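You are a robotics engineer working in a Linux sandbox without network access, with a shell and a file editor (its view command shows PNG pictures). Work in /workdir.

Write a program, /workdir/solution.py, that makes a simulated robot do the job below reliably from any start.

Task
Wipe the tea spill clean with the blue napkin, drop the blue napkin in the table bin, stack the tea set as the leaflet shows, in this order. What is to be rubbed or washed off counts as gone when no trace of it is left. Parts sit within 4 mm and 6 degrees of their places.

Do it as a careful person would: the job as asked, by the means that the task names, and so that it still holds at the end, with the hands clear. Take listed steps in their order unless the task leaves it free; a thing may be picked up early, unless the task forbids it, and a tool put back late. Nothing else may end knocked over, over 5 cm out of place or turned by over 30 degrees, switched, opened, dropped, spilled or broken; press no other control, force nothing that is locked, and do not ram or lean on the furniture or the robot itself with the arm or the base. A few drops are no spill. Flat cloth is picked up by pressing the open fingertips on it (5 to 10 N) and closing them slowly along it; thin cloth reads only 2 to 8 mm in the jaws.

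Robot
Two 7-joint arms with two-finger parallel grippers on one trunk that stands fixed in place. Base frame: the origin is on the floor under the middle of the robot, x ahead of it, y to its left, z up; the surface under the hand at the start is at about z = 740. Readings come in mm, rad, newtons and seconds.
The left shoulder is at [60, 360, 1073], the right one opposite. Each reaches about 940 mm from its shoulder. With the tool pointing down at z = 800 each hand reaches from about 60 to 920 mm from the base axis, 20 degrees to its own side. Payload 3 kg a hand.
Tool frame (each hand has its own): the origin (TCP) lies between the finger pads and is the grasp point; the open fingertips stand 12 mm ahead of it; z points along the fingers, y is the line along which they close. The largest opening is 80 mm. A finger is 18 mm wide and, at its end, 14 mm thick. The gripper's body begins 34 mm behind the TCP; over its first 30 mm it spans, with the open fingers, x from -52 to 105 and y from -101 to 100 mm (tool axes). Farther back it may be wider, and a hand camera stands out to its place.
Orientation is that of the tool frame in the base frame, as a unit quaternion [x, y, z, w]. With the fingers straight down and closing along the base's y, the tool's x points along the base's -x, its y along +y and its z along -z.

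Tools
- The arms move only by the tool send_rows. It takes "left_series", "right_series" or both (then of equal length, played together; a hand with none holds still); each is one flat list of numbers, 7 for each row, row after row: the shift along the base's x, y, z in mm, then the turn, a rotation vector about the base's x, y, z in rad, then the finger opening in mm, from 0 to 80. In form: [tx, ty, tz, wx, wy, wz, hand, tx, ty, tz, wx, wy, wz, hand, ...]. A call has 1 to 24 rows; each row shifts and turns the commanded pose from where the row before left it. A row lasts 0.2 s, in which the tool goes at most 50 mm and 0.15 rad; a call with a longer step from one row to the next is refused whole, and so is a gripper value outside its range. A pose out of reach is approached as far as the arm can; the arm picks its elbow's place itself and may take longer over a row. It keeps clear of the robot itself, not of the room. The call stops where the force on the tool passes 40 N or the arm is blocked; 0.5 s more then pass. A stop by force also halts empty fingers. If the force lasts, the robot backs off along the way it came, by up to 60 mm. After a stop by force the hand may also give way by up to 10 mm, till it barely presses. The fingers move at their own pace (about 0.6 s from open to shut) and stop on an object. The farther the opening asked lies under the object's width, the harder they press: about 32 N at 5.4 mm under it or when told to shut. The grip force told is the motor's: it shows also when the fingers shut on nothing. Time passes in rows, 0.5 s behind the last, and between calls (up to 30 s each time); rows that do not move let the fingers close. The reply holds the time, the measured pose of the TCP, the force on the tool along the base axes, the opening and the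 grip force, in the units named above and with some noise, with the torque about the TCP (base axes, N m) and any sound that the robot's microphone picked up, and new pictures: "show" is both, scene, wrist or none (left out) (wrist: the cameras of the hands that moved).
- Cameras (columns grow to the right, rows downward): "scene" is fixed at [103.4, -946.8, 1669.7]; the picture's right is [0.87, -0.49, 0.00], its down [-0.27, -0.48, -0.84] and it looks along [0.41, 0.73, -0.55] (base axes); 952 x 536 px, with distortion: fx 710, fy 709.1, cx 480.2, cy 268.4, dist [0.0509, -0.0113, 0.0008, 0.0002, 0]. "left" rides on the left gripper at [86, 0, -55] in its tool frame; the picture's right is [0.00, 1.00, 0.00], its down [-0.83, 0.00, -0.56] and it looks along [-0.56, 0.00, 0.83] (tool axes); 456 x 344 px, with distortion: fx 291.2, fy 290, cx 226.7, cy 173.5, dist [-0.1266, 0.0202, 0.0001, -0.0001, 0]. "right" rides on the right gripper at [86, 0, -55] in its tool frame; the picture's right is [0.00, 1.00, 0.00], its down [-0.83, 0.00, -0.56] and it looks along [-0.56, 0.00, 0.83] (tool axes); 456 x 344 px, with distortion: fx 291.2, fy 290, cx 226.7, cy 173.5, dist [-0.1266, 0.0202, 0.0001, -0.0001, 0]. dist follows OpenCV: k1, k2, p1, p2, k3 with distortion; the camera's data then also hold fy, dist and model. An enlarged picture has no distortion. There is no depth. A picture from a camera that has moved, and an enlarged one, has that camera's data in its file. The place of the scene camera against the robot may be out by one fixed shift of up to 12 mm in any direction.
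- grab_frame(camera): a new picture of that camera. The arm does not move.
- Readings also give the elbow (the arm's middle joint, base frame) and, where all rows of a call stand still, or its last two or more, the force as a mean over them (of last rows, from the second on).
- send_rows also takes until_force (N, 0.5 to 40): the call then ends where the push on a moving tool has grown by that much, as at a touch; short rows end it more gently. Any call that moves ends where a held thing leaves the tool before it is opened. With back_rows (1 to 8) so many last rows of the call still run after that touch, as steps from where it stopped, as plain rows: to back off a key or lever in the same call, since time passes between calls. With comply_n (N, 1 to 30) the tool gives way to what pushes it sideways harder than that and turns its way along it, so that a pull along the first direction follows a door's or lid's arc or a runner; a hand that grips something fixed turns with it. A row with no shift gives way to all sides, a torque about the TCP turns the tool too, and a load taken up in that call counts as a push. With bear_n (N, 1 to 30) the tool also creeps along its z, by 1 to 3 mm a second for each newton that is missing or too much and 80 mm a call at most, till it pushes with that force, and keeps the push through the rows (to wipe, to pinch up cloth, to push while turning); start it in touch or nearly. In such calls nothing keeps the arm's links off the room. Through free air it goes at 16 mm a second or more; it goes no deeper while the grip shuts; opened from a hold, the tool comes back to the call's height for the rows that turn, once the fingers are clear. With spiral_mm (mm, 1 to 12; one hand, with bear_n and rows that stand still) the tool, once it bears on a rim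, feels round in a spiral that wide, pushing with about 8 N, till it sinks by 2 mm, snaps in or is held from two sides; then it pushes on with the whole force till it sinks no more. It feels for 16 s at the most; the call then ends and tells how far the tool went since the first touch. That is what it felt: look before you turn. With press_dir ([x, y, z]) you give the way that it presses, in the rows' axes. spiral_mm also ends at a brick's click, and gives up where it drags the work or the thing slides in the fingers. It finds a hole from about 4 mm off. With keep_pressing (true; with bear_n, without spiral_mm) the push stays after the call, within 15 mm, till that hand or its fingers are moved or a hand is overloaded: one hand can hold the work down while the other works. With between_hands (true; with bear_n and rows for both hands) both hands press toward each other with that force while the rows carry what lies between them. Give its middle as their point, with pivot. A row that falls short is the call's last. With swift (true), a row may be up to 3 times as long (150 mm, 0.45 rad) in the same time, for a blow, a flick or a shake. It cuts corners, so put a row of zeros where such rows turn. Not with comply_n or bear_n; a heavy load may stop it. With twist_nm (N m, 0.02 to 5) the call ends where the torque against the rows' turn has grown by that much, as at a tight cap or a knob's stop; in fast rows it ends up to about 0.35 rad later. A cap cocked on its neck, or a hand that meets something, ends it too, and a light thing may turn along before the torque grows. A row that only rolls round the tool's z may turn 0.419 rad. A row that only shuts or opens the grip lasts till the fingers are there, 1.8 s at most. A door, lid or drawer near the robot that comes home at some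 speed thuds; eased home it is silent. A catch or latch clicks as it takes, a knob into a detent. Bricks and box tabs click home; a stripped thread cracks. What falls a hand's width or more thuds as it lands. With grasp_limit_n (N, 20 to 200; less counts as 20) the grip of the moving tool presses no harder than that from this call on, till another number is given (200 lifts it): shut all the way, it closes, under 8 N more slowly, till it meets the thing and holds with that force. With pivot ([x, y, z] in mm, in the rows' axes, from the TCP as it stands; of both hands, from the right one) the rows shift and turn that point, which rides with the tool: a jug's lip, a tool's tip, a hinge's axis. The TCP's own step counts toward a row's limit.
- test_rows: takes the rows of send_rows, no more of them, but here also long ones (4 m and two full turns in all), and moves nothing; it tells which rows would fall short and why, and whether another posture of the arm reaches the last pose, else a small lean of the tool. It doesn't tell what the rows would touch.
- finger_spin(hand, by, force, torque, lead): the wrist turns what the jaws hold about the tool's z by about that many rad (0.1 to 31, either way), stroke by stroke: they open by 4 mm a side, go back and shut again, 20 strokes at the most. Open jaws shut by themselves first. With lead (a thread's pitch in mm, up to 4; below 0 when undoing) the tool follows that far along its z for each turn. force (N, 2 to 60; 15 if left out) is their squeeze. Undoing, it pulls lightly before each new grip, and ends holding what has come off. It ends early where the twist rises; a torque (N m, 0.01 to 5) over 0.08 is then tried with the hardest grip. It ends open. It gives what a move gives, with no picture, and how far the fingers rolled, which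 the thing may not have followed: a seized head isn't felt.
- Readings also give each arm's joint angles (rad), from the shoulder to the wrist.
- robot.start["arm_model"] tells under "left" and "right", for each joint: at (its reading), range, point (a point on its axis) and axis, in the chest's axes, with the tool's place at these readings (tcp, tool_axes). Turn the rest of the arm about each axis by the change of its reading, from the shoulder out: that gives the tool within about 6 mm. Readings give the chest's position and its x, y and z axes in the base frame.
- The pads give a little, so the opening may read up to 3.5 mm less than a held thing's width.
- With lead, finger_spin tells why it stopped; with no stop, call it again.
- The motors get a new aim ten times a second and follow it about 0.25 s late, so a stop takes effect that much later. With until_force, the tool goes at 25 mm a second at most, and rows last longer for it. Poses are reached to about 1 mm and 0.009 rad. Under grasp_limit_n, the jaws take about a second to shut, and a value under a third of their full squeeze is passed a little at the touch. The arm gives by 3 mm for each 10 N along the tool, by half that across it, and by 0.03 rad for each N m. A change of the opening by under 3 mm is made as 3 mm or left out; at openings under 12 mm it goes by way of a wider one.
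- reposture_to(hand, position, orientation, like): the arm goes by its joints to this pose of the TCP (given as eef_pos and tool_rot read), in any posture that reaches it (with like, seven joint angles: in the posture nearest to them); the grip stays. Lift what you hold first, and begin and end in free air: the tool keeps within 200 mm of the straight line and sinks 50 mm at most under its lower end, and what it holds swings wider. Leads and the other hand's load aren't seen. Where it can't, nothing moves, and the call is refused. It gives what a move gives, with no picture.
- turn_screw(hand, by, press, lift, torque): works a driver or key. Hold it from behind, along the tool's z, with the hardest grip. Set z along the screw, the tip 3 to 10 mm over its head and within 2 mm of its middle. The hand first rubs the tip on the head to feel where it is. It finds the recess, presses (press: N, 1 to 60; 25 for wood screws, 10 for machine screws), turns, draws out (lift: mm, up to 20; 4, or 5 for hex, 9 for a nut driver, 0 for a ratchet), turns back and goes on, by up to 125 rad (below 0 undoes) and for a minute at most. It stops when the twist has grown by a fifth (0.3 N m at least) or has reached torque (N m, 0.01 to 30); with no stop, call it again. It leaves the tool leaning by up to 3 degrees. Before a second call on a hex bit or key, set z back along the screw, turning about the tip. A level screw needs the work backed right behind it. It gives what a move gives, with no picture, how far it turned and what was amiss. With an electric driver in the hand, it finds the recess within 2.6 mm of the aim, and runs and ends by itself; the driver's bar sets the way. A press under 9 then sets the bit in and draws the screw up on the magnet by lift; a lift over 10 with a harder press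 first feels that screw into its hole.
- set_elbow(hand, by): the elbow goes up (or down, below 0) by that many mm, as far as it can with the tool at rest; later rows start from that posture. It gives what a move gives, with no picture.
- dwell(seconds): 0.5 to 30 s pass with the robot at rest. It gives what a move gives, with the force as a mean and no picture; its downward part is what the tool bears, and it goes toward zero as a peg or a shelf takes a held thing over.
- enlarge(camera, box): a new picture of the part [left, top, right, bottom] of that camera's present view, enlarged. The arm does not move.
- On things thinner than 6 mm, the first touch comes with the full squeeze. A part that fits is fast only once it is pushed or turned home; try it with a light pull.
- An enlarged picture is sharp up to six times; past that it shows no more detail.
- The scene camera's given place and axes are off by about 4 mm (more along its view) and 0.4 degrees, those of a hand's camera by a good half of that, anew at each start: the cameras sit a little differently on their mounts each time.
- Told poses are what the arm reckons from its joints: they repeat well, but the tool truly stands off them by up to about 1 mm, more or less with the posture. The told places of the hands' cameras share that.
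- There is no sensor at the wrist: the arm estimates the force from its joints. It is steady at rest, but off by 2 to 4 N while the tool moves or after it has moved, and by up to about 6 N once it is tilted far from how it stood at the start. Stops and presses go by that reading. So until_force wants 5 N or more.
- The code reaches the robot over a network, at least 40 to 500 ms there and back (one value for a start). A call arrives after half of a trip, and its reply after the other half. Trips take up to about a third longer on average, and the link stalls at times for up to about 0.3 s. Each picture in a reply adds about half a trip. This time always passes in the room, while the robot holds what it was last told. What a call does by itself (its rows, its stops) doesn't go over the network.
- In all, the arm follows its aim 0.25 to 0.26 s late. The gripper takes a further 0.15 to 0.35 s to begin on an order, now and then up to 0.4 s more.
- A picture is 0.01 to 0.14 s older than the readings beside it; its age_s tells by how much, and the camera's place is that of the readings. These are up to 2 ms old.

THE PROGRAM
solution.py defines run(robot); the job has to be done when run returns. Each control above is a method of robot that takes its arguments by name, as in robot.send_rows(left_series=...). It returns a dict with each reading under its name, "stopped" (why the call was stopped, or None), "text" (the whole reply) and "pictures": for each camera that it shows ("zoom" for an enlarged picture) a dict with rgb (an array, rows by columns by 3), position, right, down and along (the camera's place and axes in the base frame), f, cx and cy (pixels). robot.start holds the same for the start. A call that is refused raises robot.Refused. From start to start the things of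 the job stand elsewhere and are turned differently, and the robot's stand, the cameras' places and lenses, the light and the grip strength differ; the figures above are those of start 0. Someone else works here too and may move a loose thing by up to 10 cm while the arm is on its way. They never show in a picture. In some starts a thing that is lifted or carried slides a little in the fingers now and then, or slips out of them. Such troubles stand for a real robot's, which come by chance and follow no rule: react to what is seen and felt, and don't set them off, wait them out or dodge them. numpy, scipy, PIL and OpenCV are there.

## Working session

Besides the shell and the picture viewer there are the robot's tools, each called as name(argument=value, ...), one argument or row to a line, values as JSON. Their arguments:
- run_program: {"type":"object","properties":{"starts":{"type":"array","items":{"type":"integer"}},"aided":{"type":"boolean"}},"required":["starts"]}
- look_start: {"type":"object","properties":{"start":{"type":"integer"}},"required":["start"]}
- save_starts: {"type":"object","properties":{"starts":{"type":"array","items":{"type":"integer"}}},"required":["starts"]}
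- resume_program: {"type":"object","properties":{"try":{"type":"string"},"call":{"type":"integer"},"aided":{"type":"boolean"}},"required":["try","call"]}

Start 0 reads:
time: 0.0
left_eef_pos: [564.1, 291.9, 1112.5]
left_tool_rot: [0.0, 1.0, 0.001, 0.001]
left_contact_force: [0.0, 0.0, 0.0]
left_ft_torque: [0.0, 0.0, 0.0]
left_gripper_width: 80.1
left_grasp_force: 0.0
left_joint angles: [0.073, -0.147, 0.059, 2.129, 0.009, 1.157, 0.127]
left_elbow: [95.1, 353.0, 1398.1]
right_eef_pos: [518.3, -138.3, 1067.3]
right_tool_rot: [-0.001, 1.0, -0.001, -0.001]
right_contact_force: [0.0, 0.0, 0.0]
right_ft_torque: [0.0, 0.0, 0.0]
right_gripper_width: 80.1
right_grasp_force: 0.0
right_joint angles: [0.358, -0.108, 0.093, 2.204, 0.01, 1.047, 0.442]
right_elbow: [102.1, -336.3, 1395.9]
chest position: [-0.1, 0.0, 1072.9]
chest axes: [[1.0, 0.0, 0.0], [0.0, 1.0, 0.0], [0.0, 0.0, 1.0]]
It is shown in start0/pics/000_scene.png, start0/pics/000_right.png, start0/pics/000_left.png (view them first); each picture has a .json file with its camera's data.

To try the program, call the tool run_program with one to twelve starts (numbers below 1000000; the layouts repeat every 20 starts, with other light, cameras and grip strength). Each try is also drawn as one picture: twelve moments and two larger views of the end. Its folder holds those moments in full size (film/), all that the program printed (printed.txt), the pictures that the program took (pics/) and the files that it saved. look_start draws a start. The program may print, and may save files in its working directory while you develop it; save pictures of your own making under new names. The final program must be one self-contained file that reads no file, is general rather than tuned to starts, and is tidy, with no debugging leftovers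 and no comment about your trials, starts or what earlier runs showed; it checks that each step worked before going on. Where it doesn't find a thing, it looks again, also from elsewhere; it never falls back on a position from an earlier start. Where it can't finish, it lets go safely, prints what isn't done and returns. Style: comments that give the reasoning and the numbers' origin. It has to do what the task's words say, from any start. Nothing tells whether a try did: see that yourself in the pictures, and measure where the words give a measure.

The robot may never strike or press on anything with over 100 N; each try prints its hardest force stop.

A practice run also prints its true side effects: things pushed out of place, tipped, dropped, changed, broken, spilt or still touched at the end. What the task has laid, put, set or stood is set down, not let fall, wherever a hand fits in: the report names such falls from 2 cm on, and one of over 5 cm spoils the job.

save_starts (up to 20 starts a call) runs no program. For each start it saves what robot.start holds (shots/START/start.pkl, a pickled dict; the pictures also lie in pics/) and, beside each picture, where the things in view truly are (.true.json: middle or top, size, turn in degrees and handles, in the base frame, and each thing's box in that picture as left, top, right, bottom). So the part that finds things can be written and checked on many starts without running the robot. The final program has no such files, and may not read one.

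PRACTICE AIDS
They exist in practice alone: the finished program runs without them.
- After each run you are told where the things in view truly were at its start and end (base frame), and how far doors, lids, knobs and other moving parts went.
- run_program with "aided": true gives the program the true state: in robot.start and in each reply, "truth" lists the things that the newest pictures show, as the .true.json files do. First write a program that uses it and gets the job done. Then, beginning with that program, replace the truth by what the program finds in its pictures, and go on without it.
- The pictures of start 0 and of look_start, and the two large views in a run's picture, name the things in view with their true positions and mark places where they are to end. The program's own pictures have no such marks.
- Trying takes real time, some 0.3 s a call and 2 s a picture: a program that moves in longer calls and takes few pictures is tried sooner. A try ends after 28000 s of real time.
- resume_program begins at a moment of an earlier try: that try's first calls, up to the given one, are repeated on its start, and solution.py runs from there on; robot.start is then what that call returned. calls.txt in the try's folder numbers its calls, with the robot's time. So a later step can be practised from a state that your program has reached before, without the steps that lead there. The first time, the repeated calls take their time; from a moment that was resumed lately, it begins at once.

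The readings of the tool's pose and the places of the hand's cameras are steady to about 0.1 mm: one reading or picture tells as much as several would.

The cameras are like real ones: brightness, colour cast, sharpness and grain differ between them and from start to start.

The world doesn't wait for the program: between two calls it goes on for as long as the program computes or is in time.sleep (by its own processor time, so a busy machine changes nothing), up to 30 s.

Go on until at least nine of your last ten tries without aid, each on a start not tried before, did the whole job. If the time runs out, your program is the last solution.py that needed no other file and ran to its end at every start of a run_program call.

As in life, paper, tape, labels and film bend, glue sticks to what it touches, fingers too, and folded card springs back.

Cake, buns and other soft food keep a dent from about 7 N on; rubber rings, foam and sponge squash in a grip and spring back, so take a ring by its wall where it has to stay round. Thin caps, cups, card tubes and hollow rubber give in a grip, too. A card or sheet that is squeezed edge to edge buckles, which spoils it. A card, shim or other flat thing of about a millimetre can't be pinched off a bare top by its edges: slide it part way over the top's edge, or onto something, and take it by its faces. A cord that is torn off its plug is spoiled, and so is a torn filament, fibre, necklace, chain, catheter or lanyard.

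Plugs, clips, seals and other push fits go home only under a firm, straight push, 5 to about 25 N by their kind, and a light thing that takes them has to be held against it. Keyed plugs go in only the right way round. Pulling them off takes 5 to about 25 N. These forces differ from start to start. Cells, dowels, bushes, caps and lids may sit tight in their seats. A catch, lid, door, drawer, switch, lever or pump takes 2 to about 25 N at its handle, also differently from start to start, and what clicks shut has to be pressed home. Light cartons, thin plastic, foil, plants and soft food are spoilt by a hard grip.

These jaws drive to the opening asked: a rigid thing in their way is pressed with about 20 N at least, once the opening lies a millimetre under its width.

```bash
cd /workdir; ls -laR . | head -50; cat start0/pics/*.json; nproc; free -g; python3 -c "import cv2, scipy, numpy; print(cv2.__version__, scipy.__version__, numpy.__version__)"; pip list 2>/dev/null
```

```text
.:
total 16
drwxr-xr-x  4 agent agent 4096 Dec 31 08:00 .
drwxr-xr-x 22 root  root  4096 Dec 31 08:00 ..
drwxr-xr-x  2 agent agent 4096 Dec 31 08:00 pics
drwxr-xr-x  3 agent agent 4096 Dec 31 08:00 start0

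./pics:
total 8
drwxr-xr-x 2 agent agent 4096 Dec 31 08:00 .
drwxr-xr-x 4 agent agent 4096 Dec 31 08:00 ..

./start0:
total 12
drwxr-xr-x 3 agent agent 4096 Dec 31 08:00 .
drwxr-xr-x 4 agent agent 4096 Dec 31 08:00 ..
drwxr-xr-x 2 agent agent 4096 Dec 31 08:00 pics

./start0/pics:
total 1144
drwxr-xr-x 2 agent agent   4096 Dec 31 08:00 .
drwxr-xr-x 3 agent agent   4096 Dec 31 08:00 ..
-rw-r--r-- 1 agent agent    269 Jan  1  1970 000_left.json
-rw-r--r-- 1 agent agent 241405 Jan  1  1970 000_left.png
-rw-r--r-- 1 agent agent    275 Jan  1  1970 000_right.json
-rw-r--r-- 1 agent agent 224520 Jan  1  1970 000_right.png
-rw-r--r-- 1 agent agent    273 Jan  1  1970 000_scene.json
-rw-r--r-- 1 agent agent 682795 Jan  1  1970 000_scene.png
{"position": [477.8, 293.2, 1166.7], "right": [0.0013, 1.0, 0.001], "down": [0.8265, -0.0017, 0.563], "along": [0.563, 0.0001, -0.8265], "f": 291.2, "cx": 226.7, "cy": 173.5, "fy": 290.0, "dist": [-0.1266, 0.0202, 0.0001, -0.0001, 0], "model": "radial", "age_s": 0.024}{"position": [433.3, -137.4, 1122.1], "right": [-0.0011, 1.0, -0.0017], "down": [0.8281, 0.0018, 0.5607], "along": [0.5607, -0.0007, -0.8281], "f": 291.2, "cx": 226.7, "cy": 173.5, "fy": 290.0, "dist": [-0.1266, 0.0202, 0.0001, -0.0001, 0], "model": "radial", "age_s": 0.045}{"position": [103.4, -946.8, 1669.7], "right": [0.8705, -0.4921, 0.0], "down": [-0.269, -0.4758, -0.8374], "along": [0.4121, 0.729, -0.5466], "f": 710.0, "cx": 480.2, "cy": 268.4, "fy": 709.1, "dist": [0.0509, -0.0113, 0.0008, 0.0002, 0], "model": "radial", "age_s": 0.084}2
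               total        used        free      shared  buff/cache   available
Mem:               3           0           3           0           0           3
Swap:              0           0           0
4.12.0 1.16.1 2.3.5
```

View /workdir/start0/pics/000_scene.png

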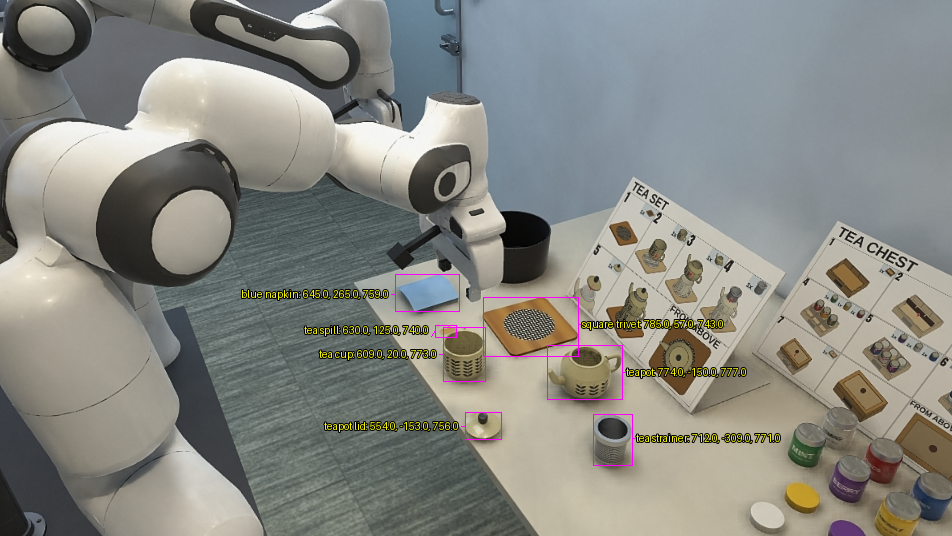

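View /workdir/start0/pics/000_right.png

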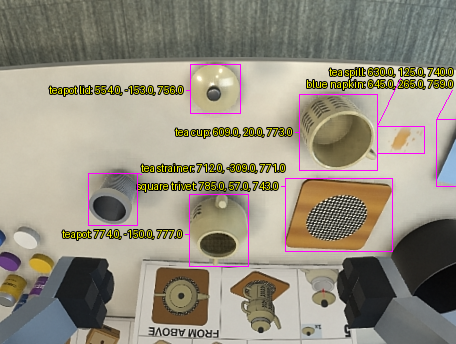

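View /workdir/start0/pics/000_left.png

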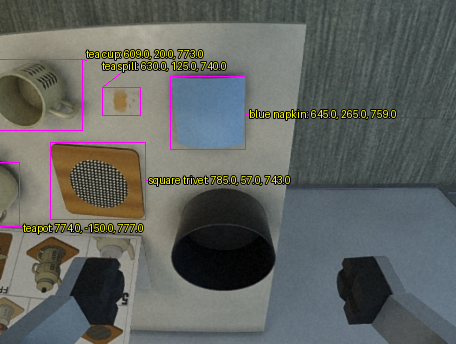

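save_starts(
  starts=[0,1,2,3,4,5,6,7,8,9,10,11,12,13,14,15,16,17,18,19],
)

```text
shots/0: start.pkl, pics/000_scene.true.json, pics/000_right.true.json, pics/000_left.true.json
shots/1: start.pkl, pics/000_scene.true.json, pics/000_right.true.json, pics/000_left.true.json
shots/2: start.pkl, pics/000_scene.true.json, pics/000_right.true.json, pics/000_left.true.json
shots/3: start.pkl, pics/000_scene.true.json, pics/000_right.true.json, pics/000_left.true.json
shots/4: start.pkl, pics/000_scene.true.json, pics/000_right.true.json, pics/000_left.true.json
shots/5: start.pkl, pics/000_scene.true.json, pics/000_right.true.json, pics/000_left.true.json
shots/6: start.pkl, pics/000_scene.true.json, pics/000_right.true.json, pics/000_left.true.json
shots/7: start.pkl, pics/000_scene.true.json, pics/000_right.true.json, pics/000_left.true.json
shots/8: start.pkl, pics/000_scene.true.json, pics/000_right.true.json, pics/000_left.true.json
shots/9: start.pkl, pics/000_scene.true.json, pics/000_right.true.json, pics/000_left.true.json
shots/10: start.pkl, pics/000_scene.true.json, pics/000_right.true.json, pics/000_left.true.json
shots/11: start.pkl, pics/000_scene.true.json, pics/000_right.true.json, pics/000_left.true.json
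shots/12: start.pkl, pics/000_scene.true.json, pics/000_right.true.json, pics/000_left.true.json
shots/13: start.pkl, pics/000_scene.true.json, pics/000_right.true.json, pics/000_left.true.json
shots/14: start.pkl, pics/000_scene.true.json, pics/000_right.true.json, pics/000_left.true.json
shots/15: start.pkl, pics/000_scene.true.json, pics/000_right.true.json, pics/000_left.true.json
shots/16: start.pkl, pics/000_scene.true.json, pics/000_right.true.json, pics/000_left.true.json
shots/17: start.pkl, pics/000_scene.true.json, pics/000_right.true.json, pics/000_left.true.json
shots/18: start.pkl, pics/000_scene.true.json, pics/000_right.true.json, pics/000_left.true.json
shots/19: start.pkl, pics/000_scene.true.json, pics/000_right.true.json, pics/000_left.true.json
```

```bash
cd /workdir; ls -R shots/0; cat shots/0/pics/000_scene.true.json; echo; cat shots/0/pics/000_right.true.json; echo; python3 -c "
import pickle
d=pickle.load(open('shots/0/start.pkl','rb'))
for k,v in d.items():
    if k=='pictures':
        for c,p in v.items(): print(c,{a:(b if a!='rgb' else b.shape) for a,b in p.items()})
    else: print(k,repr(v))
"
```

```text
shots/0:
pics
start.pkl

shots/0/pics:
000_left.json
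000_left.png
000_left.true.json
000_right.json
000_right.png
000_right.true.json
000_scene.json
000_scene.png
000_scene.true.json
{"time_s": 0.0, "things": [{"name": "blue napkin", "centre": [645.0, 265.0, 759.0], "corners": [[700.0, 318.0, 751.0], [590.0, 317.0, 750.0], [590.0, 212.0, 752.0], [700.0, 212.0, 751.0]], "top_z": 765.0, "own_corners": [[590.0, 317.0, 750.0], [590.0, 212.0, 752.0], [700.0, 212.0, 751.0], [700.0, 318.0, 751.0]], "lies_open": 1.0, "box": [395, 274, 459, 311]}, {"name": "tea spill", "centre": [630.0, 125.0, 740.0], "size": [90.0, 60.0, 1.0], "yaw": 0.0, "tilt": 0, "foot_top_z": [740.0, 741.0], "box": [435, 325, 456, 337]}, {"name": "square trivet", "centre": [785.0, 57.0, 743.0], "size": [158.0, 158.0, 7.0], "yaw": -95.0, "tilt": 0, "foot_top_z": [740.0, 747.0], "box": [483, 297, 578, 356]}, {"name": "tea cup", "centre": [609.0, 20.0, 773.0], "size": [116.0, 80.0, 66.0], "yaw": 61.0, "tilt": 0, "foot_top_z": [740.0, 806.0], "box": [443, 327, 485, 381]}, {"name": "teapot", "centre": [774.0, -150.0, 777.0], "size": [166.0, 94.0, 74.0], "yaw": -5.0, "tilt": 0, "foot_top_z": [740.0, 814.0], "box": [547, 345, 622, 399]}, {"name": "tea strainer", "centre": [712.0, -309.0, 771.0], "size": [62.0, 62.0, 62.0], "yaw": -23.0, "tilt": 0, "foot_top_z": [740.0, 802.0], "box": [593, 414, 632, 465]}, {"name": "teapot lid", "centre": [554.0, -153.0, 756.0], "size": [64.0, 64.0, 33.0], "yaw": 137.0, "tilt": 0, "foot_top_z": [740.0, 773.0], "box": [465, 412, 501, 439]}]}
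{"time_s": 0.0, "things": [{"name": "blue napkin", "centre": [645.0, 265.0, 759.0], "corners": [[700.0, 318.0, 751.0], [590.0, 317.0, 750.0], [590.0, 212.0, 752.0], [700.0, 212.0, 751.0]], "top_z": 765.0, "own_corners": [[590.0, 317.0, 750.0], [590.0, 212.0, 752.0], [700.0, 212.0, 751.0], [700.0, 318.0, 751.0]], "lies_open": 1.0, "box": [436, 119, 468, 186]}, {"name": "tea spill", "centre": [630.0, 125.0, 740.0], "size": [90.0, 60.0, 1.0], "yaw": 0.0, "tilt": 0, "foot_top_z": [740.0, 741.0], "box": [377, 126, 424, 153]}, {"name": "square trivet", "centre": [785.0, 57.0, 743.0], "size": [158.0, 158.0, 7.0], "yaw": -95.0, "tilt": 0, "foot_top_z": [740.0, 747.0], "box": [285, 178, 392, 251]}, {"name": "tea cup", "centre": [609.0, 20.0, 773.0], "size": [116.0, 80.0, 66.0], "yaw": 61.0, "tilt": 0, "foot_top_z": [740.0, 806.0], "box": [299, 94, 377, 170]}, {"name": "teapot", "centre": [774.0, -150.0, 777.0], "size": [166.0, 94.0, 74.0], "yaw": -5.0, "tilt": 0, "foot_top_z": [740.0, 814.0], "box": [189, 194, 248, 266]}, {"name": "tea strainer", "centre": [712.0, -309.0, 771.0], "size": [62.0, 62.0, 62.0], "yaw": -23.0, "tilt": 0, "foot_top_z": [740.0, 802.0], "box": [88, 173, 137, 225]}, {"name": "teapot lid", "centre": [554.0, -153.0, 756.0], "size": [64.0, 64.0, 33.0], "yaw": 137.0, "tilt": 0, "foot_top_z": [740.0, 773.0], "box": [190, 64, 240, 113]}]}
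stopped None
text 'time: 0.0\nleft_eef_pos: [564.1, 291.9, 1112.5]\nleft_tool_rot: [0.0, 1.0, 0.001, 0.001]\nleft_contact_force: [0.0, 0.0, 0.0]\nleft_ft_torque: [0.0, 0.0, 0.0]\nleft_gripper_width: 80.1\nleft_grasp_force: 0.0\nleft_joint angles: [0.073, -0.147, 0.059, 2.129, 0.009, 1.157, 0.127]\nleft_elbow: [95.1, 353.0, 1398.1]\nright_eef_pos: [518.3, -138.3, 1067.3]\nright_tool_rot: [-0.001, 1.0, -0.001, -0.001]\nright_contact_force: [0.0, 0.0, 0.0]\nright_ft_torque: [0.0, 0.0, 0.0]\nright_gripper_width: 80.1\nright_grasp_force: 0.0\nright_joint angles: [0.358, -0.108, 0.093, 2.204, 0.01, 1.047, 0.442]\nright_elbow: [102.1, -336.3, 1395.9]\nchest position: [-0.1, 0.0, 1072.9]\nchest axes: [[1.0, 0.0, 0.0], [0.0, 1.0, 0.0], [0.0, 0.0, 1.0]]'
time 0.0
left_eef_pos [564.1, 291.9, 1112.5]
left_tool_rot [0.0, 1.0, 0.001, 0.001]
left_contact_force [0.0, 0.0, 0.0]
left_ft_torque [0.0, 0.0, 0.0]
left_gripper_width 80.1
left_grasp_force 0.0
left_joint angles [0.073, -0.147, 0.059, 2.129, 0.009, 1.157, 0.127]
left_elbow [95.1, 353.0, 1398.1]
right_eef_pos [518.3, -138.3, 1067.3]
right_tool_rot [-0.001, 1.0, -0.001, -0.001]
right_contact_force [0.0, 0.0, 0.0]
right_ft_torque [0.0, 0.0, 0.0]
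right_gripper_width 80.1
right_grasp_force 0.0
right_joint angles [0.358, -0.108, 0.093, 2.204, 0.01, 1.047, 0.442]
right_elbow [102.1, -336.3, 1395.9]
chest position [-0.1, 0.0, 1072.9]
chest axes [[1.0, 0.0, 0.0], [0.0, 1.0, 0.0], [0.0, 0.0, 1.0]]
scene {'position': array([ 103.4, -946.8, 1669.7]), 'right': array([ 0.8705, -0.4921,  0.    ]), 'down': array([-0.269 , -0.4758, -0.8374]), 'along': array([ 0.4121,  0.729 , -0.5466]), 'f': 710.0, 'cx': 480.2, 'cy': 268.4, 'fy': 709.1, 'dist': array([ 0.0509, -0.0113,  0.0008,  0.0002,  0.    ]), 'model': 'radial', 'age_s': 0.084, 'rgb': (536, 952, 3)}
right {'position': array([ 433.3, -137.4, 1122.1]), 'right': array([-0.0011,  1.    , -0.0017]), 'down': array([0.8281, 0.0018, 0.5607]), 'along': array([ 5.607e-01, -7.000e-04, -8.281e-01]), 'f': 291.2, 'cx': 226.7, 'cy': 173.5, 'fy': 290.0, 'dist': array([-1.266e-01,  2.020e-02,  1.000e-04, -1.000e-04,  0.000e+00]), 'model': 'radial', 'age_s': 0.045, 'rgb': (344, 456, 3)}
left {'position': array([ 477.8,  293.2, 1166.7]), 'right': array([0.0013, 1.    , 0.001 ]), 'down': array([ 0.8265, -0.0017,  0.563 ]), 'along': array([ 5.630e-01,  1.000e-04, -8.265e-01]), 'f': 291.2, 'cx': 226.7, 'cy': 173.5, 'fy': 290.0, 'dist': array([-1.266e-01,  2.020e-02,  1.000e-04, -1.000e-04,  0.000e+00]), 'model': 'radial', 'age_s': 0.024, 'rgb': (344, 456, 3)}
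arm_model {'left': {'at': [0.07261, -0.14643, 0.05899, 2.12895, 0.0082, 1.15785, 0.12706], 'range': [[-2.86234, 2.86234], [-1.72788, 1.72788], [-2.86234, 2.86234], [0.10472, 3.03687], [-2.86234, 2.86234], [-0.57596, 3.12414], [-3.64774, 2.07694]], 'point': [[60.0, 360.0, 0.0], [60.0, 360.0, 0.0], [14.0, 363.3, 312.6], [94.9, 352.6, 324.6], [476.6, 303.0, 246.4], [476.6, 303.0, 246.4], [564.0, 291.9, 139.5]], 'axis': [[0.0, 0.0, -1.0], [0.0725, 0.9974, 0.0], [0.1455, -0.0106, -0.9893], [0.1306, 0.9914, 0.0086], [-0.9089, 0.1163, 0.4005], [0.1274, 0.9919, 0.0012], [-0.001, -0.001, 1.0]], 'slides': [False, False, False, False, False, False, False], 'tcp': [564.1, 292.0, 39.5], 'tool_axes': [[-1.0, 0.0006, -0.001], [0.0006, 1.0, 0.001], [0.001, 0.001, -1.0]]}, 'right': {'at': [0.35709, -0.10804, 0.0918, 2.2047, 0.01012, 1.04702, 0.44174], 'range': [[-2.86234, 2.86234], [-1.72788, 1.72788], [-2.86234, 2.86234], [0.10472, 3.03687], [-2.86234, 2.86234], [-0.57596, 3.12414], [-3.64774, 2.07694]], 'point': [[60.0, -360.0, 0.0], [60.0, -360.0, 0.0], [28.1, -371.9, 314.2], [101.9, -336.3, 323.0], [439.0, -175.5, 201.5], [439.0, -175.5, 201.5], [518.4, -138.0, 94.3]], 'axis': [[0.0, 0.0, 1.0], [-0.3495, 0.9369, 0.0], [-0.1011, -0.0377, 0.9942], [-0.4334, 0.9011, -0.0099], [0.7814, 0.3703, -0.5023], [-0.4289, 0.9034, -0.0012], [-0.0017, -0.0021, -1.0]], 'slides': [False, False, False, False, False, False, False], 'tcp': [518.2, -138.2, -5.7], 'tool_axes': [[-1.0, -0.0014, 0.0017], [-0.0014, 1.0, -0.0021], [-0.0017, -0.0021, -1.0]]}}
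```

```bash
cd /workdir; mkdir -p dev tmp; python3 -c "
import cv2,numpy as np
for g in range(5):
    ims=[cv2.imread(f'shots/{i}/pics/000_scene.png') for i in range(g*4,g*4+4)]
    print([i.shape for i in ims])
    cv2.imwrite(f'tmp/sc{g}.png',np.vstack([np.hstack(ims[:2]),np.hstack(ims[2:])]))
"
```

```text
[(536, 952, 3), (536, 952, 3), (536, 952, 3), (536, 952, 3)]
[(536, 952, 3), (536, 952, 3), (536, 952, 3), (536, 952, 3)]
[(536, 952, 3), (536, 952, 3), (536, 952, 3), (536, 952, 3)]
[(536, 952, 3), (536, 952, 3), (536, 952, 3), (536, 952, 3)]
[(536, 952, 3), (536, 952, 3), (536, 952, 3), (536, 952, 3)]
```

View /workdir/tmp/sc0.png

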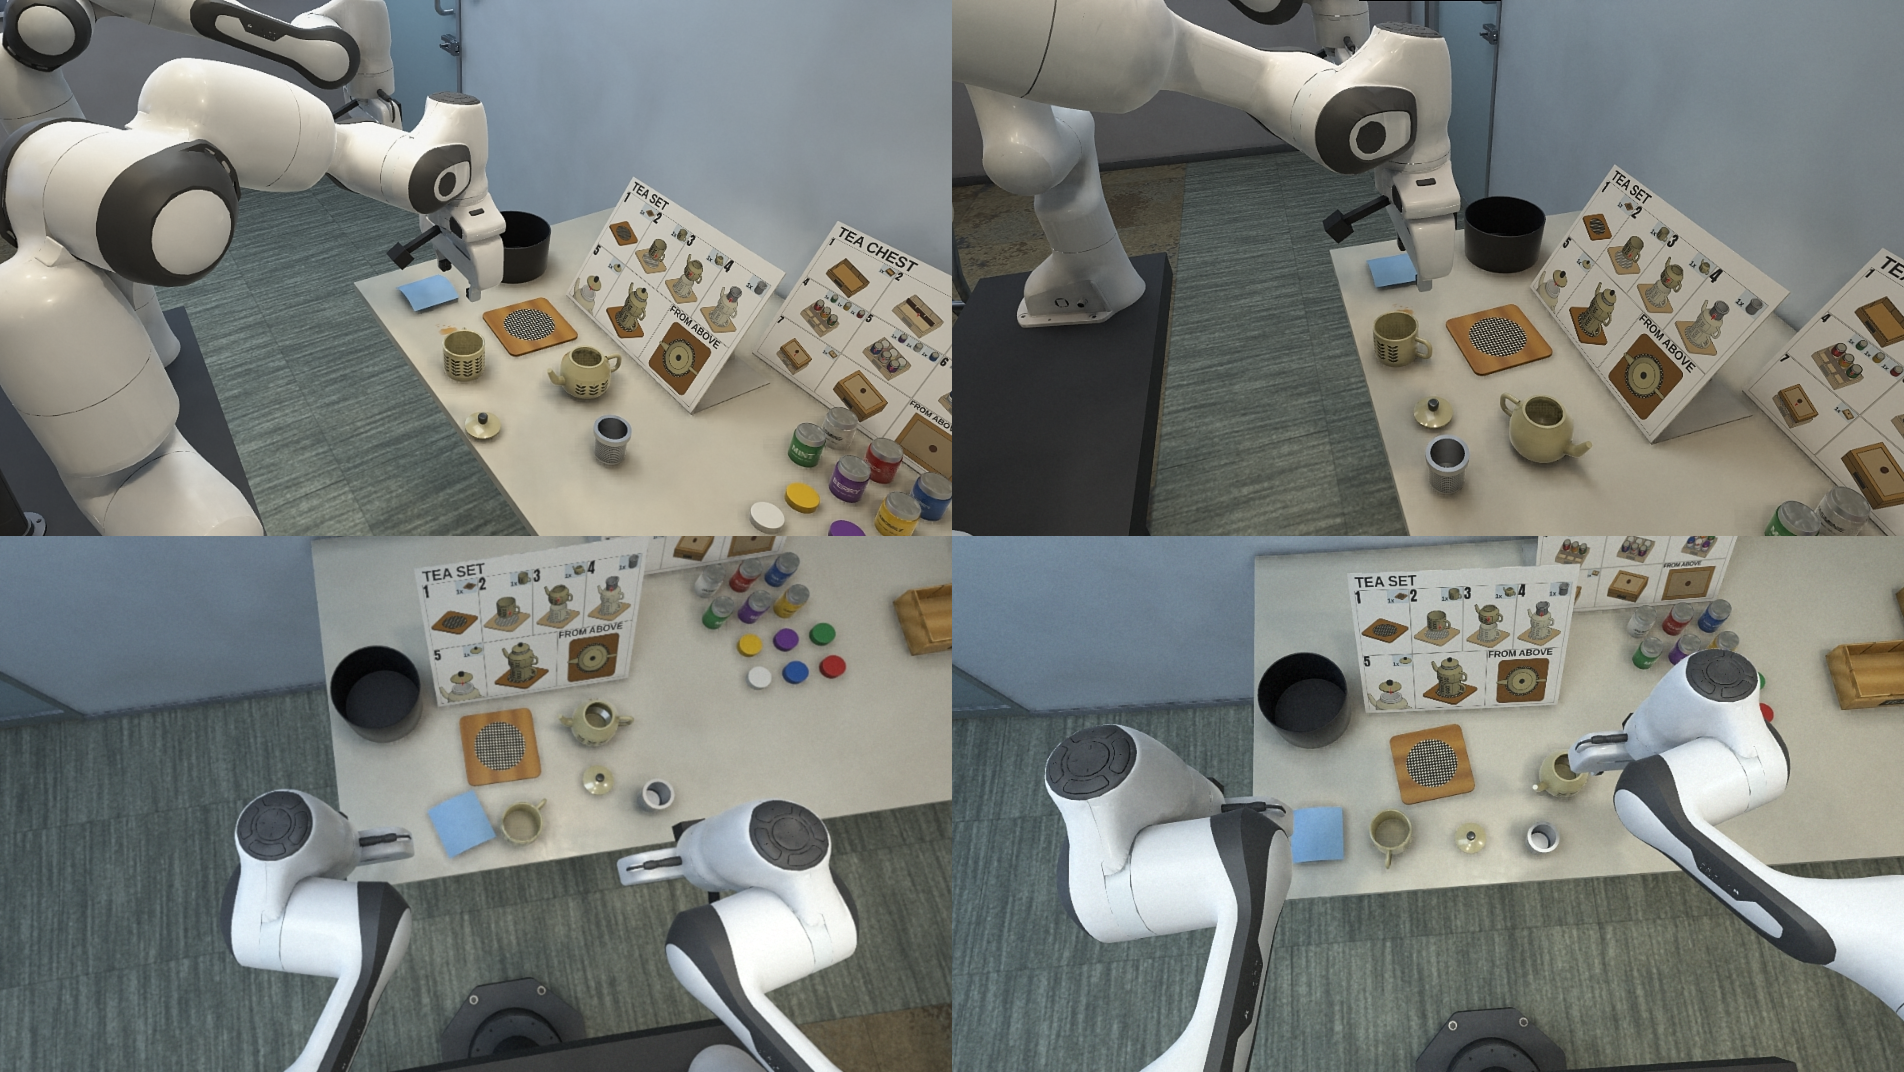

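View /workdir/tmp/sc1.png

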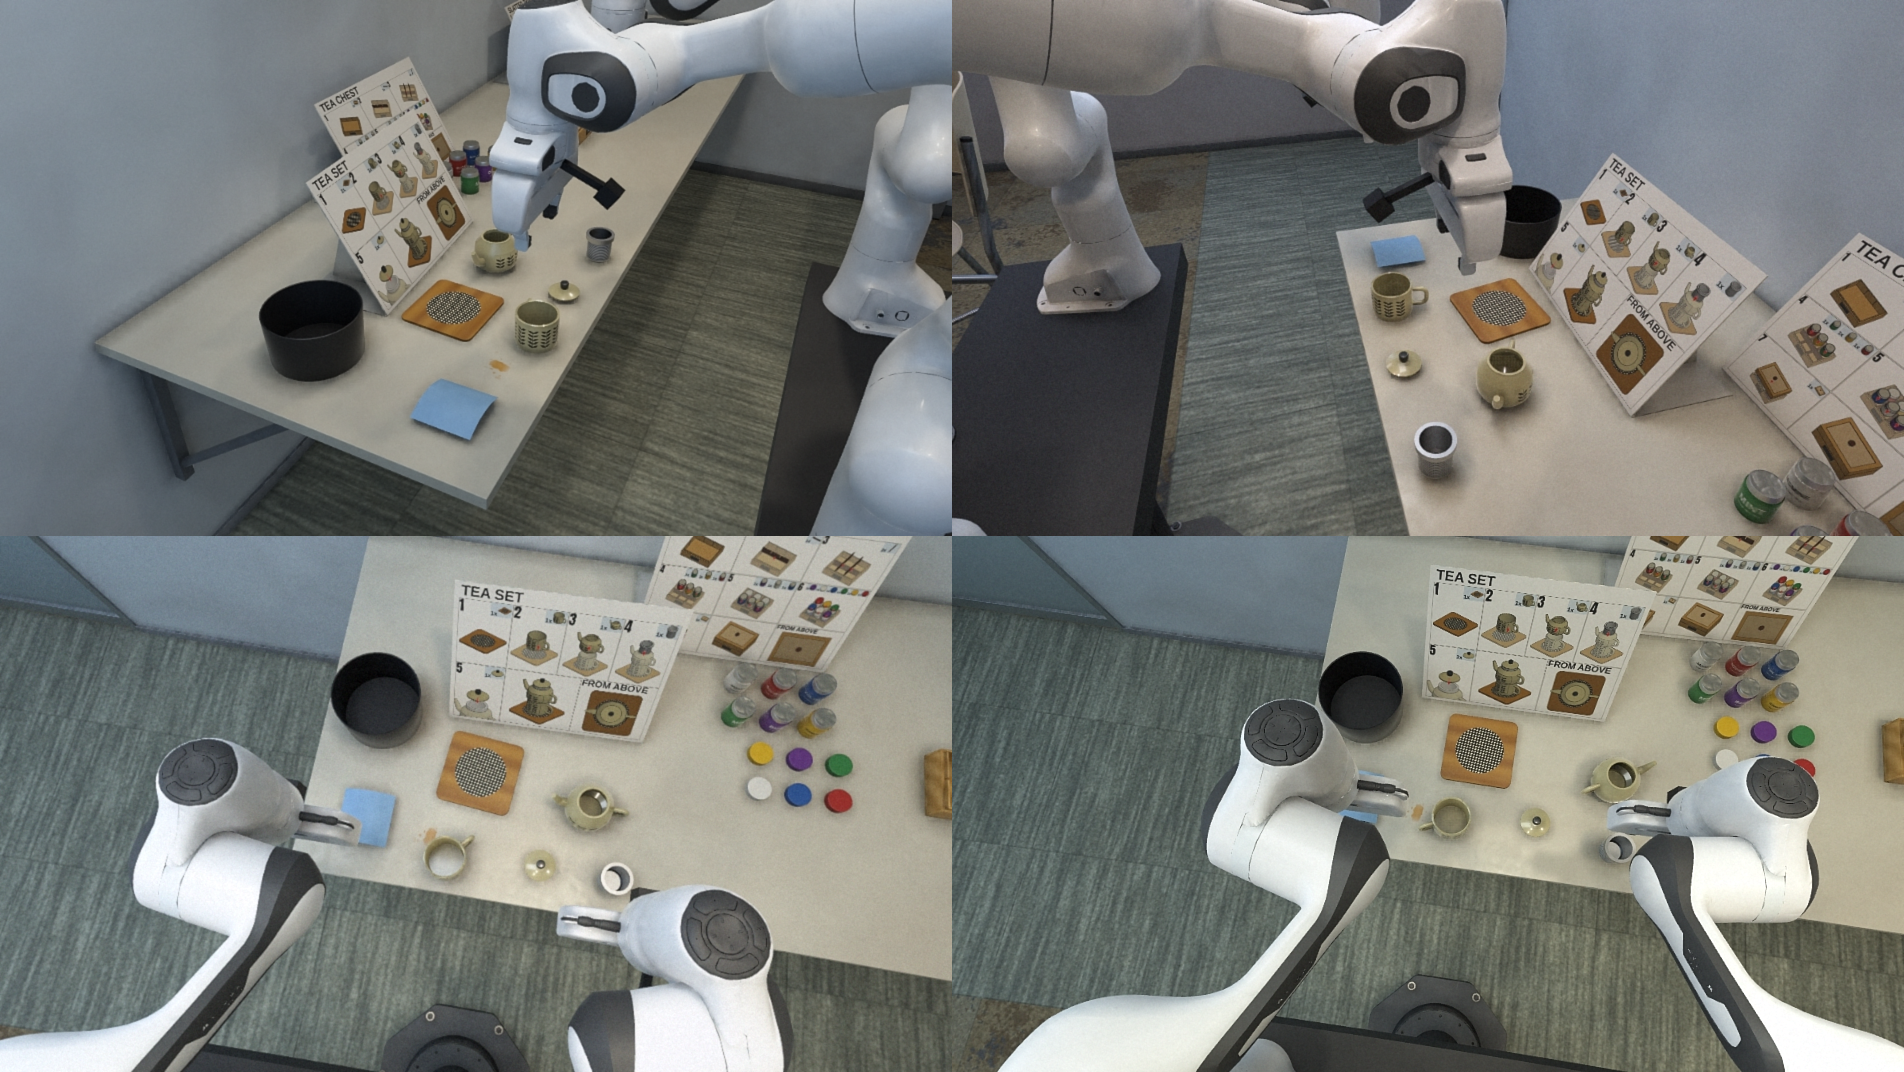

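```bash
cd /workdir; cat > dev/truth.py <<'E'
import json,pickle,glob
def truth(i):
    T={}
    for c in ('scene','right','left'):
        for t in json.load(open(f'/workdir/shots/{i}/pics/000_{c}.true.json'))['things']:
            T[t['name']]=t
    return T
def start(i): return pickle.load(open(f'/workdir/shots/{i}/start.pkl','rb'))
E
python3 -c "
import sys; sys.path.insert(0,'dev')
from truth import *
names=set()
for i in range(20): names|=set(truth(i))
print(names)
for n in sorted(names):
  print(n)
  for i in range(20):
    t=truth(i).get(n)
    if t: print('  ',i,[int(x) for x in t['centre']],[int(x) for x in t.get('size',[])],t.get('yaw'),t.get('foot_top_z'),t.get('top_z',''))
for i in range(20):
    s=start(i); print(i,s['left_eef_pos'],s['right_eef_pos'],s['chest position'],s['pictures']['scene']['position'])
"
```

```text
{'teapot', 'teapot lid', 'tea strainer', 'tea spill', 'tea cup', 'square trivet', 'table bin', 'blue napkin', 'napkin rest', 'white caddy lid'}
blue napkin
   0 [645, 265, 759] [] None None 765.0
   1 [645, 265, 759] [] None None 765.0
   2 [621, 52, 759] [] None None 765.0
   3 [645, 365, 759] [] None None 765.0
   4 [645, 265, 759] [] None None 765.0
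   5 [645, 315, 759] [] None None 765.0
   6 [645, 265, 759] [] None None 765.0
   7 [645, 265, 759] [] None None 765.0
   8 [645, 125, 759] [] None None 765.0
   9 [645, 215, 759] [] None None 765.0
   10 [645, 365, 759] [] None None 765.0
   11 [771, 269, 759] [] None None 765.0
   12 [645, 315, 759] [] None None 765.0
   13 [615, 104, 759] [] None None 765.0
   14 [656, 274, 759] [] None None 765.0
   15 [645, 165, 759] [] None None 765.0
   16 [709, 162, 759] [] None None 765.0
   17 [617, 267, 759] [] None None 765.0
   18 [645, 265, 759] [] None None 765.0
   19 [713, 172, 759] [] None None 765.0
napkin rest
   13 [615, 104, 751] [45, 80, 22] -56.0 [740.0, 762.0] 
   16 [709, 162, 751] [45, 80, 22] -66.0 [740.0, 762.0] 
square trivet
   0 [785, 57, 743] [158, 158, 7] -95.0 [740.0, 747.0] 
   1 [780, 3, 743] [158, 158, 7] -86.0 [740.0, 747.0] 
   2 [776, -53, 743] [158, 158, 7] 179.0 [740.0, 747.0] 
   3 [785, 119, 743] [158, 158, 7] 98.0 [740.0, 747.0] 
   4 [783, 15, 743] [158, 158, 7] -93.0 [740.0, 747.0] 
   5 [803, 68, 743] [158, 158, 7] -81.0 [740.0, 747.0] 
   6 [782, 47, 743] [158, 158, 7] -96.0 [740.0, 747.0] 
   7 [790, 9, 743] [158, 158, 7] -91.0 [740.0, 747.0] 
   8 [803, -81, 743] [158, 158, 7] 81.0 [740.0, 747.0] 
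   9 [775, 15, 743] [158, 158, 7] 175.0 [740.0, 747.0] 
   10 [796, 151, 743] [158, 158, 7] -94.0 [740.0, 747.0] 
   11 [789, 98, 743] [158, 158, 7] -98.0 [740.0, 747.0] 
   12 [785, 93, 743] [158, 158, 7] -105.0 [740.0, 747.0] 
   13 [789, -3, 743] [158, 158, 7] -92.0 [740.0, 747.0] 
   14 [773, 135, 743] [158, 158, 7] -87.0 [740.0, 747.0] 
   15 [787, -87, 743] [158, 158, 7] -85.0 [740.0, 747.0] 
   16 [750, -40, 743] [158, 158, 7] 87.0 [740.0, 747.0] 
   17 [776, 129, 743] [158, 158, 7] -92.0 [740.0, 747.0] 
   18 [761, -10, 743] [158, 158, 7] -92.0 [740.0, 747.0] 
   19 [748, -64, 743] [158, 158, 7] -178.0 [740.0, 747.0] 
table binTraceback (most recent call last):
  File "<string>", line 11, in <module>
    if t: print('  ',i,[int(x) for x in t['centre']],[int(x) for x in t.get('size',[])],t.get('yaw'),t.get('foot_top_z'),t.get('top_z',''))
                                        ~^^^^^^^^^^
KeyError: 'centre'
```

```bash
cd /workdir; python3 -c "
import sys; sys.path.insert(0,'dev')
from truth import *
names=set()
for i in range(20): names|=set(truth(i))
for n in sorted(names)[3:]:
  print(n)
  for i in range(20):
    t=truth(i).get(n)
    if t and 'centre' in t: print('  ',i,[int(x) for x in t['centre']],[int(x) for x in t.get('size',[])],t.get('yaw'))
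    elif t: print('  ',i,t)
for i in range(20):
    s=start(i); print(i,s['left_eef_pos'],s['right_eef_pos'],s['chest position'],s['pictures']['scene']['position'], s['pictures']['left']['f'],s['pictures']['left']['rgb'].shape)
"
```

```text
table bin
   2 {'name': 'table bin', 'top': [907.0, 181.0, 744.0], 'size': [114.0, 114.0], 'yaw': -7.0}
   3 {'name': 'table bin', 'top': [923.0, 371.0, 744.0], 'size': [114.0, 114.0], 'yaw': -7.0}
   6 {'name': 'table bin', 'top': [883.0, 277.0, 744.0], 'size': [114.0, 114.0], 'yaw': 6.0}
   7 {'name': 'table bin', 'top': [855.0, 280.0, 744.0], 'size': [114.0, 114.0], 'yaw': 2.0}
   8 [803, 211, 790] [180, 175, 100] 4.0
   13 [832, 212, 790] [180, 175, 100] -17.0
   15 [856, 137, 790] [180, 175, 100] 10.0
   16 [896, 277, 790] [180, 175, 100] -3.0
   17 {'name': 'table bin', 'top': [863.0, 367.0, 744.0], 'size': [114.0, 114.0], 'yaw': 19.0}
tea cup
   0 [609, 20, 773] [116, 80, 66] 61.0
   1 [600, 9, 773] [116, 80, 66] -44.0
   2 [606, -80, 773] [116, 80, 66] -53.0
   3 [617, 214, 773] [116, 80, 66] 170.0
   4 [607, 18, 773] [116, 80, 66] -55.0
   5 [611, 121, 773] [116, 80, 66] -11.0
   6 [597, 73, 773] [116, 80, 66] -42.0
   7 [611, 67, 773] [116, 80, 66] 115.0
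   8 [619, -10, 773] [116, 80, 66] -30.0
   9 [607, 5, 773] [116, 80, 66] -117.0
   10 [602, 34, 773] [116, 80, 66] 104.0
   11 [606, 140, 773] [116, 80, 66] -30.0
   12 [610, 146, 773] [116, 80, 66] -85.0
   13 [614, -27, 773] [116, 80, 66] -103.0
   14 [630, 130, 773] [116, 80, 66] 89.0
   15 [613, -106, 773] [116, 80, 66] -173.0
   16 [575, 100, 773] [116, 80, 66] 121.0
   17 [641, 139, 773] [116, 80, 66] -88.0
   18 [599, 5, 773] [116, 80, 66] 125.0
   19 [585, 88, 773] [116, 80, 66] 82.0
tea spill
   0 [630, 125, 740] [90, 60, 1] 0.0
   1 [630, 125, 740] [90, 60, 1] 0.0
   4 [630, 125, 740] [90, 60, 1] 0.0
   5 [630, 175, 740] [90, 60, 1] 0.0
   6 [630, 125, 740] [90, 60, 1] 0.0
   7 [630, 125, 740] [90, 60, 1] 0.0
   9 [630, 75, 740] [90, 60, 1] 0.0
   10 [630, 225, 740] [90, 60, 1] 0.0
   11 [630, 225, 740] [90, 60, 1] 0.0
   14 [630, 225, 740] [90, 60, 1] 0.0
   15 [630, 25, 740] [90, 60, 1] 0.0
   16 [630, 125, 740] [90, 60, 1] 0.0
   18 [630, 125, 740] [90, 60, 1] 0.0
   19 [630, 125, 740] [90, 60, 1] 0.0
tea strainer
   0 [712, -309, 771] [62, 62, 62] -23.0
   1 [594, -258, 771] [62, 62, 62] 7.0
   2 [612, -343, 771] [62, 62, 62] -14.0
   3 [597, -85, 771] [62, 62, 62] -103.0
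   4 [588, -304, 771] [62, 62, 62] 51.0
   5 [583, -243, 771] [62, 62, 62] -44.0
   6 [598, -249, 771] [62, 62, 62] -46.0
   7 [603, -298, 771] [62, 62, 62] 32.0
   8 [595, -352, 771] [62, 62, 62] -80.0
   9 [598, -296, 771] [62, 62, 62] 67.0
   10 [599, -112, 771] [62, 62, 62] -22.0
   11 [613, -196, 771] [62, 62, 62] 158.0
   12 [580, -224, 771] [62, 62, 62] -108.0
   13 [736, -140, 771] [62, 62, 62] -162.0
   14 [802, -202, 771] [62, 62, 62] -10.0
   15 [560, -403, 771] [62, 62, 62] -105.0
   16 [578, -254, 771] [62, 62, 62] -38.0
   17 [611, -220, 771] [62, 62, 62] 148.0
   18 [546, -239, 771] [62, 62, 62] 56.0
   19 [593, -267, 771] [62, 62, 62] -128.0
teapot
   0 [774, -150, 777] [166, 94, 74] -5.0
   1 [752, -239, 777] [166, 94, 74] 119.0
   2 [789, -254, 777] [166, 94, 74] -99.0
   3 [731, -148, 777] [166, 94, 74] -63.0
   4 [780, -174, 777] [166, 94, 74] -102.0
   5 [733, -135, 777] [166, 94, 74] 58.0
   6 [737, -183, 777] [166, 94, 74] -93.0
   7 [754, -289, 777] [166, 94, 74] 119.0
   8 [797, -300, 777] [166, 94, 74] -27.0
   9 [775, -300, 777] [166, 94, 74] 74.0
   10 [744, -144, 777] [166, 94, 74] -126.0
   11 [778, -112, 777] [166, 94, 74] 125.0
   12 [739, -151, 777] [166, 94, 74] -147.0
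   13 [757, -323, 777] [166, 94, 74] -80.0
   14 [704, -57, 777] [166, 94, 74] 98.0
   15 [736, -337, 777] [166, 94, 74] 102.0
   16 [734, -284, 777] [166, 94, 74] 145.0
   17 [758, -161, 777] [166, 94, 74] 57.0
   18 [708, -254, 777] [166, 94, 74] 84.0
   19 [748, -273, 777] [166, 94, 74] 38.0
teapot lid
   0 [554, -153, 756] [64, 64, 33] 137.0
   1 [609, -140, 756] [64, 64, 33] -31.0
   2 [669, -245, 756] [64, 64, 33] -5.0
   3 [616, 53, 756] [64, 64, 33] 13.0
   4 [603, -133, 756] [64, 64, 33] -36.0
   5 [581, -35, 756] [64, 64, 33] -12.0
   6 [605, -104, 756] [64, 64, 33] -30.0
   7 [642, -131, 756] [64, 64, 33] 6.0
   8 [655, -147, 756] [64, 64, 33] 7.0
   9 [645, -193, 756] [64, 64, 33] -7.0
   10 [601, -214, 756] [64, 64, 33] 173.0
   11 [612, -19, 756] [64, 64, 33] -8.0
   12 [635, -3, 756] [64, 64, 33] 11.0
   13 [606, -193, 756] [64, 64, 33] -26.0
   14 [598, -6, 756] [64, 64, 33] -1.0
   15 [589, -264, 756] [64, 64, 33] -12.0
   16 [603, -58, 756] [64, 64, 33] -83.0
   17 [599, -73, 756] [64, 64, 33] -31.0
   18 [597, -119, 756] [64, 64, 33] -10.0
   19 [587, -114, 756] [64, 64, 33] -29.0
white caddy lid
   3 [840, -430, 747] [50, 49, 14] 0.0
0 [564.1, 291.9, 1112.5] [518.3, -138.3, 1067.3] [-0.1, 0.0, 1072.9] [ 103.4 -946.8 1669.7] 291.2 (344, 456, 3)
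1 [566.1, 227.2, 1133.8] [577.9, -148.1, 1062.9] [-0.0, -0.0, 1073.1] [ 423.7 -746.9 1491.2] 291.2 (344, 456, 3)
2 [536.1, 218.7, 1071.8] [455.1, -254.0, 1063.1] [-0.1, 0.0, 1072.9] [ 425.8   37.4 1857.3] 291.2 (344, 456, 3)
3 [555.4, 403.3, 1158.8] [644.9, -172.2, 1054.9] [-0.2, -0.2, 1073.0] [ 386.8  146.2 1872. ] 291.2 (344, 456, 3)
4 [521.1, 248.4, 1122.8] [567.0, -189.7, 1152.4] [-0.0, 0.0, 1073.1] [ 221.1 1022.2 1586.3] 291.2 (344, 456, 3)
5 [590.2, 316.2, 1057.6] [622.9, -181.5, 1100.4] [0.1, 0.1, 1073.0] [ 450.4 -724.8 1485.1] 291.2 (344, 456, 3)
6 [552.8, 275.8, 1088.7] [482.4, -197.1, 1127.6] [-0.1, 0.2, 1072.9] [ 447.7    4.8 1865.2] 291.2 (344, 456, 3)
7 [547.4, 213.5, 1143.8] [586.7, -276.5, 1058.0] [-0.0, 0.0, 1073.0] [ 398.4   50.2 1876.6] 291.2 (344, 456, 3)
8 [629.8, 295.9, 1154.0] [519.2, -199.6, 1073.4] [0.0, 0.1, 1072.9] [ 275.3  635.5 1416.1] 291.2 (344, 456, 3)
9 [503.3, 190.2, 1074.8] [602.0, -326.1, 1074.1] [-0.3, -0.0, 1073.1] [  78.9 -638.4 1444.4] 291.2 (344, 456, 3)
10 [479.5, 364.1, 1086.7] [614.9, -192.1, 1084.7] [-0.1, -0.1, 1073.0] [-359.6 1609.6 2180.6] 291.2 (344, 456, 3)
11 [544.1, 372.7, 1142.1] [578.2, -165.6, 1103.0] [0.1, 0.2, 1073.1] [ 158.6 -762.6 1802.8] 291.2 (344, 456, 3)
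12 [476.8, 289.4, 1137.6] [517.0, -133.3, 1115.5] [-0.0, 0.1, 1073.1] [  57.3 -900.2 1565.3] 291.2 (344, 456, 3)
13 [614.6, 237.7, 1093.3] [554.4, -203.4, 1074.7] [0.1, -0.1, 1073.1] [  46.1 -612.6 1460.6] 291.2 (344, 456, 3)
14 [444.6, 255.9, 1128.8] [535.4, -107.3, 1098.5] [-0.0, -0.1, 1072.8] [ 268.1  820.3 1420.8] 291.2 (344, 456, 3)
15 [641.8, 157.6, 1130.9] [490.7, -275.1, 1090.6] [0.1, 0.1, 1073.1] [ 475.  -874.  1468.5] 291.2 (344, 456, 3)
16 [575.8, 335.0, 1061.8] [619.0, -204.8, 1062.6] [0.1, -0.0, 1073.1] [  94.9 -993.2 1628.7] 291.2 (344, 456, 3)
17 [428.4, 314.4, 1077.1] [614.0, -118.2, 1125.0] [0.0, 0.1, 1073.1] [ 412.8  257.1 1863.3] 291.2 (344, 456, 3)
18 [469.1, 245.7, 1098.2] [551.8, -217.5, 1058.2] [-0.1, -0.2, 1073.0] [  194.4 -1329.2  1923.2] 291.2 (344, 456, 3)
19 [549.9, 203.8, 1087.3] [578.2, -215.8, 1099.9] [0.1, 0.1, 1073.0] [ 229.4 -719.7 1451.7] 291.2 (344, 456, 3)
```

look_start(
  start=2,
)

```text
time: 0.0
left_eef_pos: [536.1, 218.7, 1071.8]
left_tool_rot: [0.0, 1.0, 0.0, 0.0]
left_contact_force: [0.0, 0.0, 0.0]
left_ft_torque: [0.0, 0.0, 0.0]
left_gripper_width: 80.0
left_grasp_force: 0.0
left_joint angles: [0.166, -0.15, 0.119, 2.239, 0.021, 1.052, 0.272]
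left_elbow: [91.1, 345.1, 1398.0]
right_eef_pos: [455.1, -254.0, 1063.1]
right_tool_rot: [0.0, 1.0, 0.0, 0.0]
right_contact_force: [0.0, 0.0, 0.0]
right_ft_torque: [0.0, 0.0, 0.0]
right_gripper_width: 80.0
right_grasp_force: 0.0
right_joint angles: [0.162, -0.414, 0.094, 2.52, 0.044, 1.035, 0.225]
right_elbow: [7.0, -360.9, 1394.9]
chest position: [-0.1, 0.0, 1072.9]
chest axes: [[1.0, 0.0, 0.0], [0.0, 1.0, 0.0], [0.0, 0.0, 1.0]]
pictures: runs/002_start2/pics/000_scene.png, runs/002_start2/pics/000_right.png, runs/002_start2/pics/000_left.png
```

```bash
cd /workdir; python3 -c "
import cv2,numpy as np
a=cv2.imread('runs/002_start2/pics/000_scene.png')
b=np.hstack([cv2.imread('runs/002_start2/pics/000_right.png'),cv2.imread('runs/002_start2/pics/000_left.png')])
b=np.pad(b,((0,0),(0,40),(0,0)))
cv2.imwrite('tmp/a.png',np.vstack([a,b]))
ims=[cv2.imread(f'shots/{i}/pics/000_left.png') for i in range(20)]
cv2.imwrite('tmp/b.png',np.vstack([np.hstack(ims[k*4:k*4+4]) for k in range(5)]))
"
```

```text
(no output)
```

View /workdir/tmp/a.png

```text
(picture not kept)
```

View /workdir/tmp/b.png

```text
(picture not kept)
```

```bash
cd /workdir; cat > solution.py <<'E'
import numpy as np, cv2, os, sys, time
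def run(robot):
    print(os.getcwd(), os.listdir('.'), sys.version)
    print([a for a in dir(robot) if not a.startswith('_')])
    for box in ([410,0,660,175],[415,25,540,105],[530,10,655,90],[420,90,560,175],[530,80,650,160]):
        r=robot.enlarge(camera='scene',box=box)
        p=r['pictures']['zoom']
        print({a:(b if a!='rgb' else b.shape) for a,b in p.items()})
    print(r['text'])
    print(r.get('truth'))
    print(robot.start.get('truth'))
    r=robot.enlarge(camera='left',box=[0,0,456,344])
    p=r['pictures']['zoom']
    print({a:(b if a!='rgb' else b.shape) for a,b in p.items()})
    r=robot.enlarge(camera='right',box=[180,220,280,295])
    p=r['pictures']['zoom']
    print({a:(b if a!='rgb' else b.shape) for a,b in p.items()})
E
```

```text
(no output)
```

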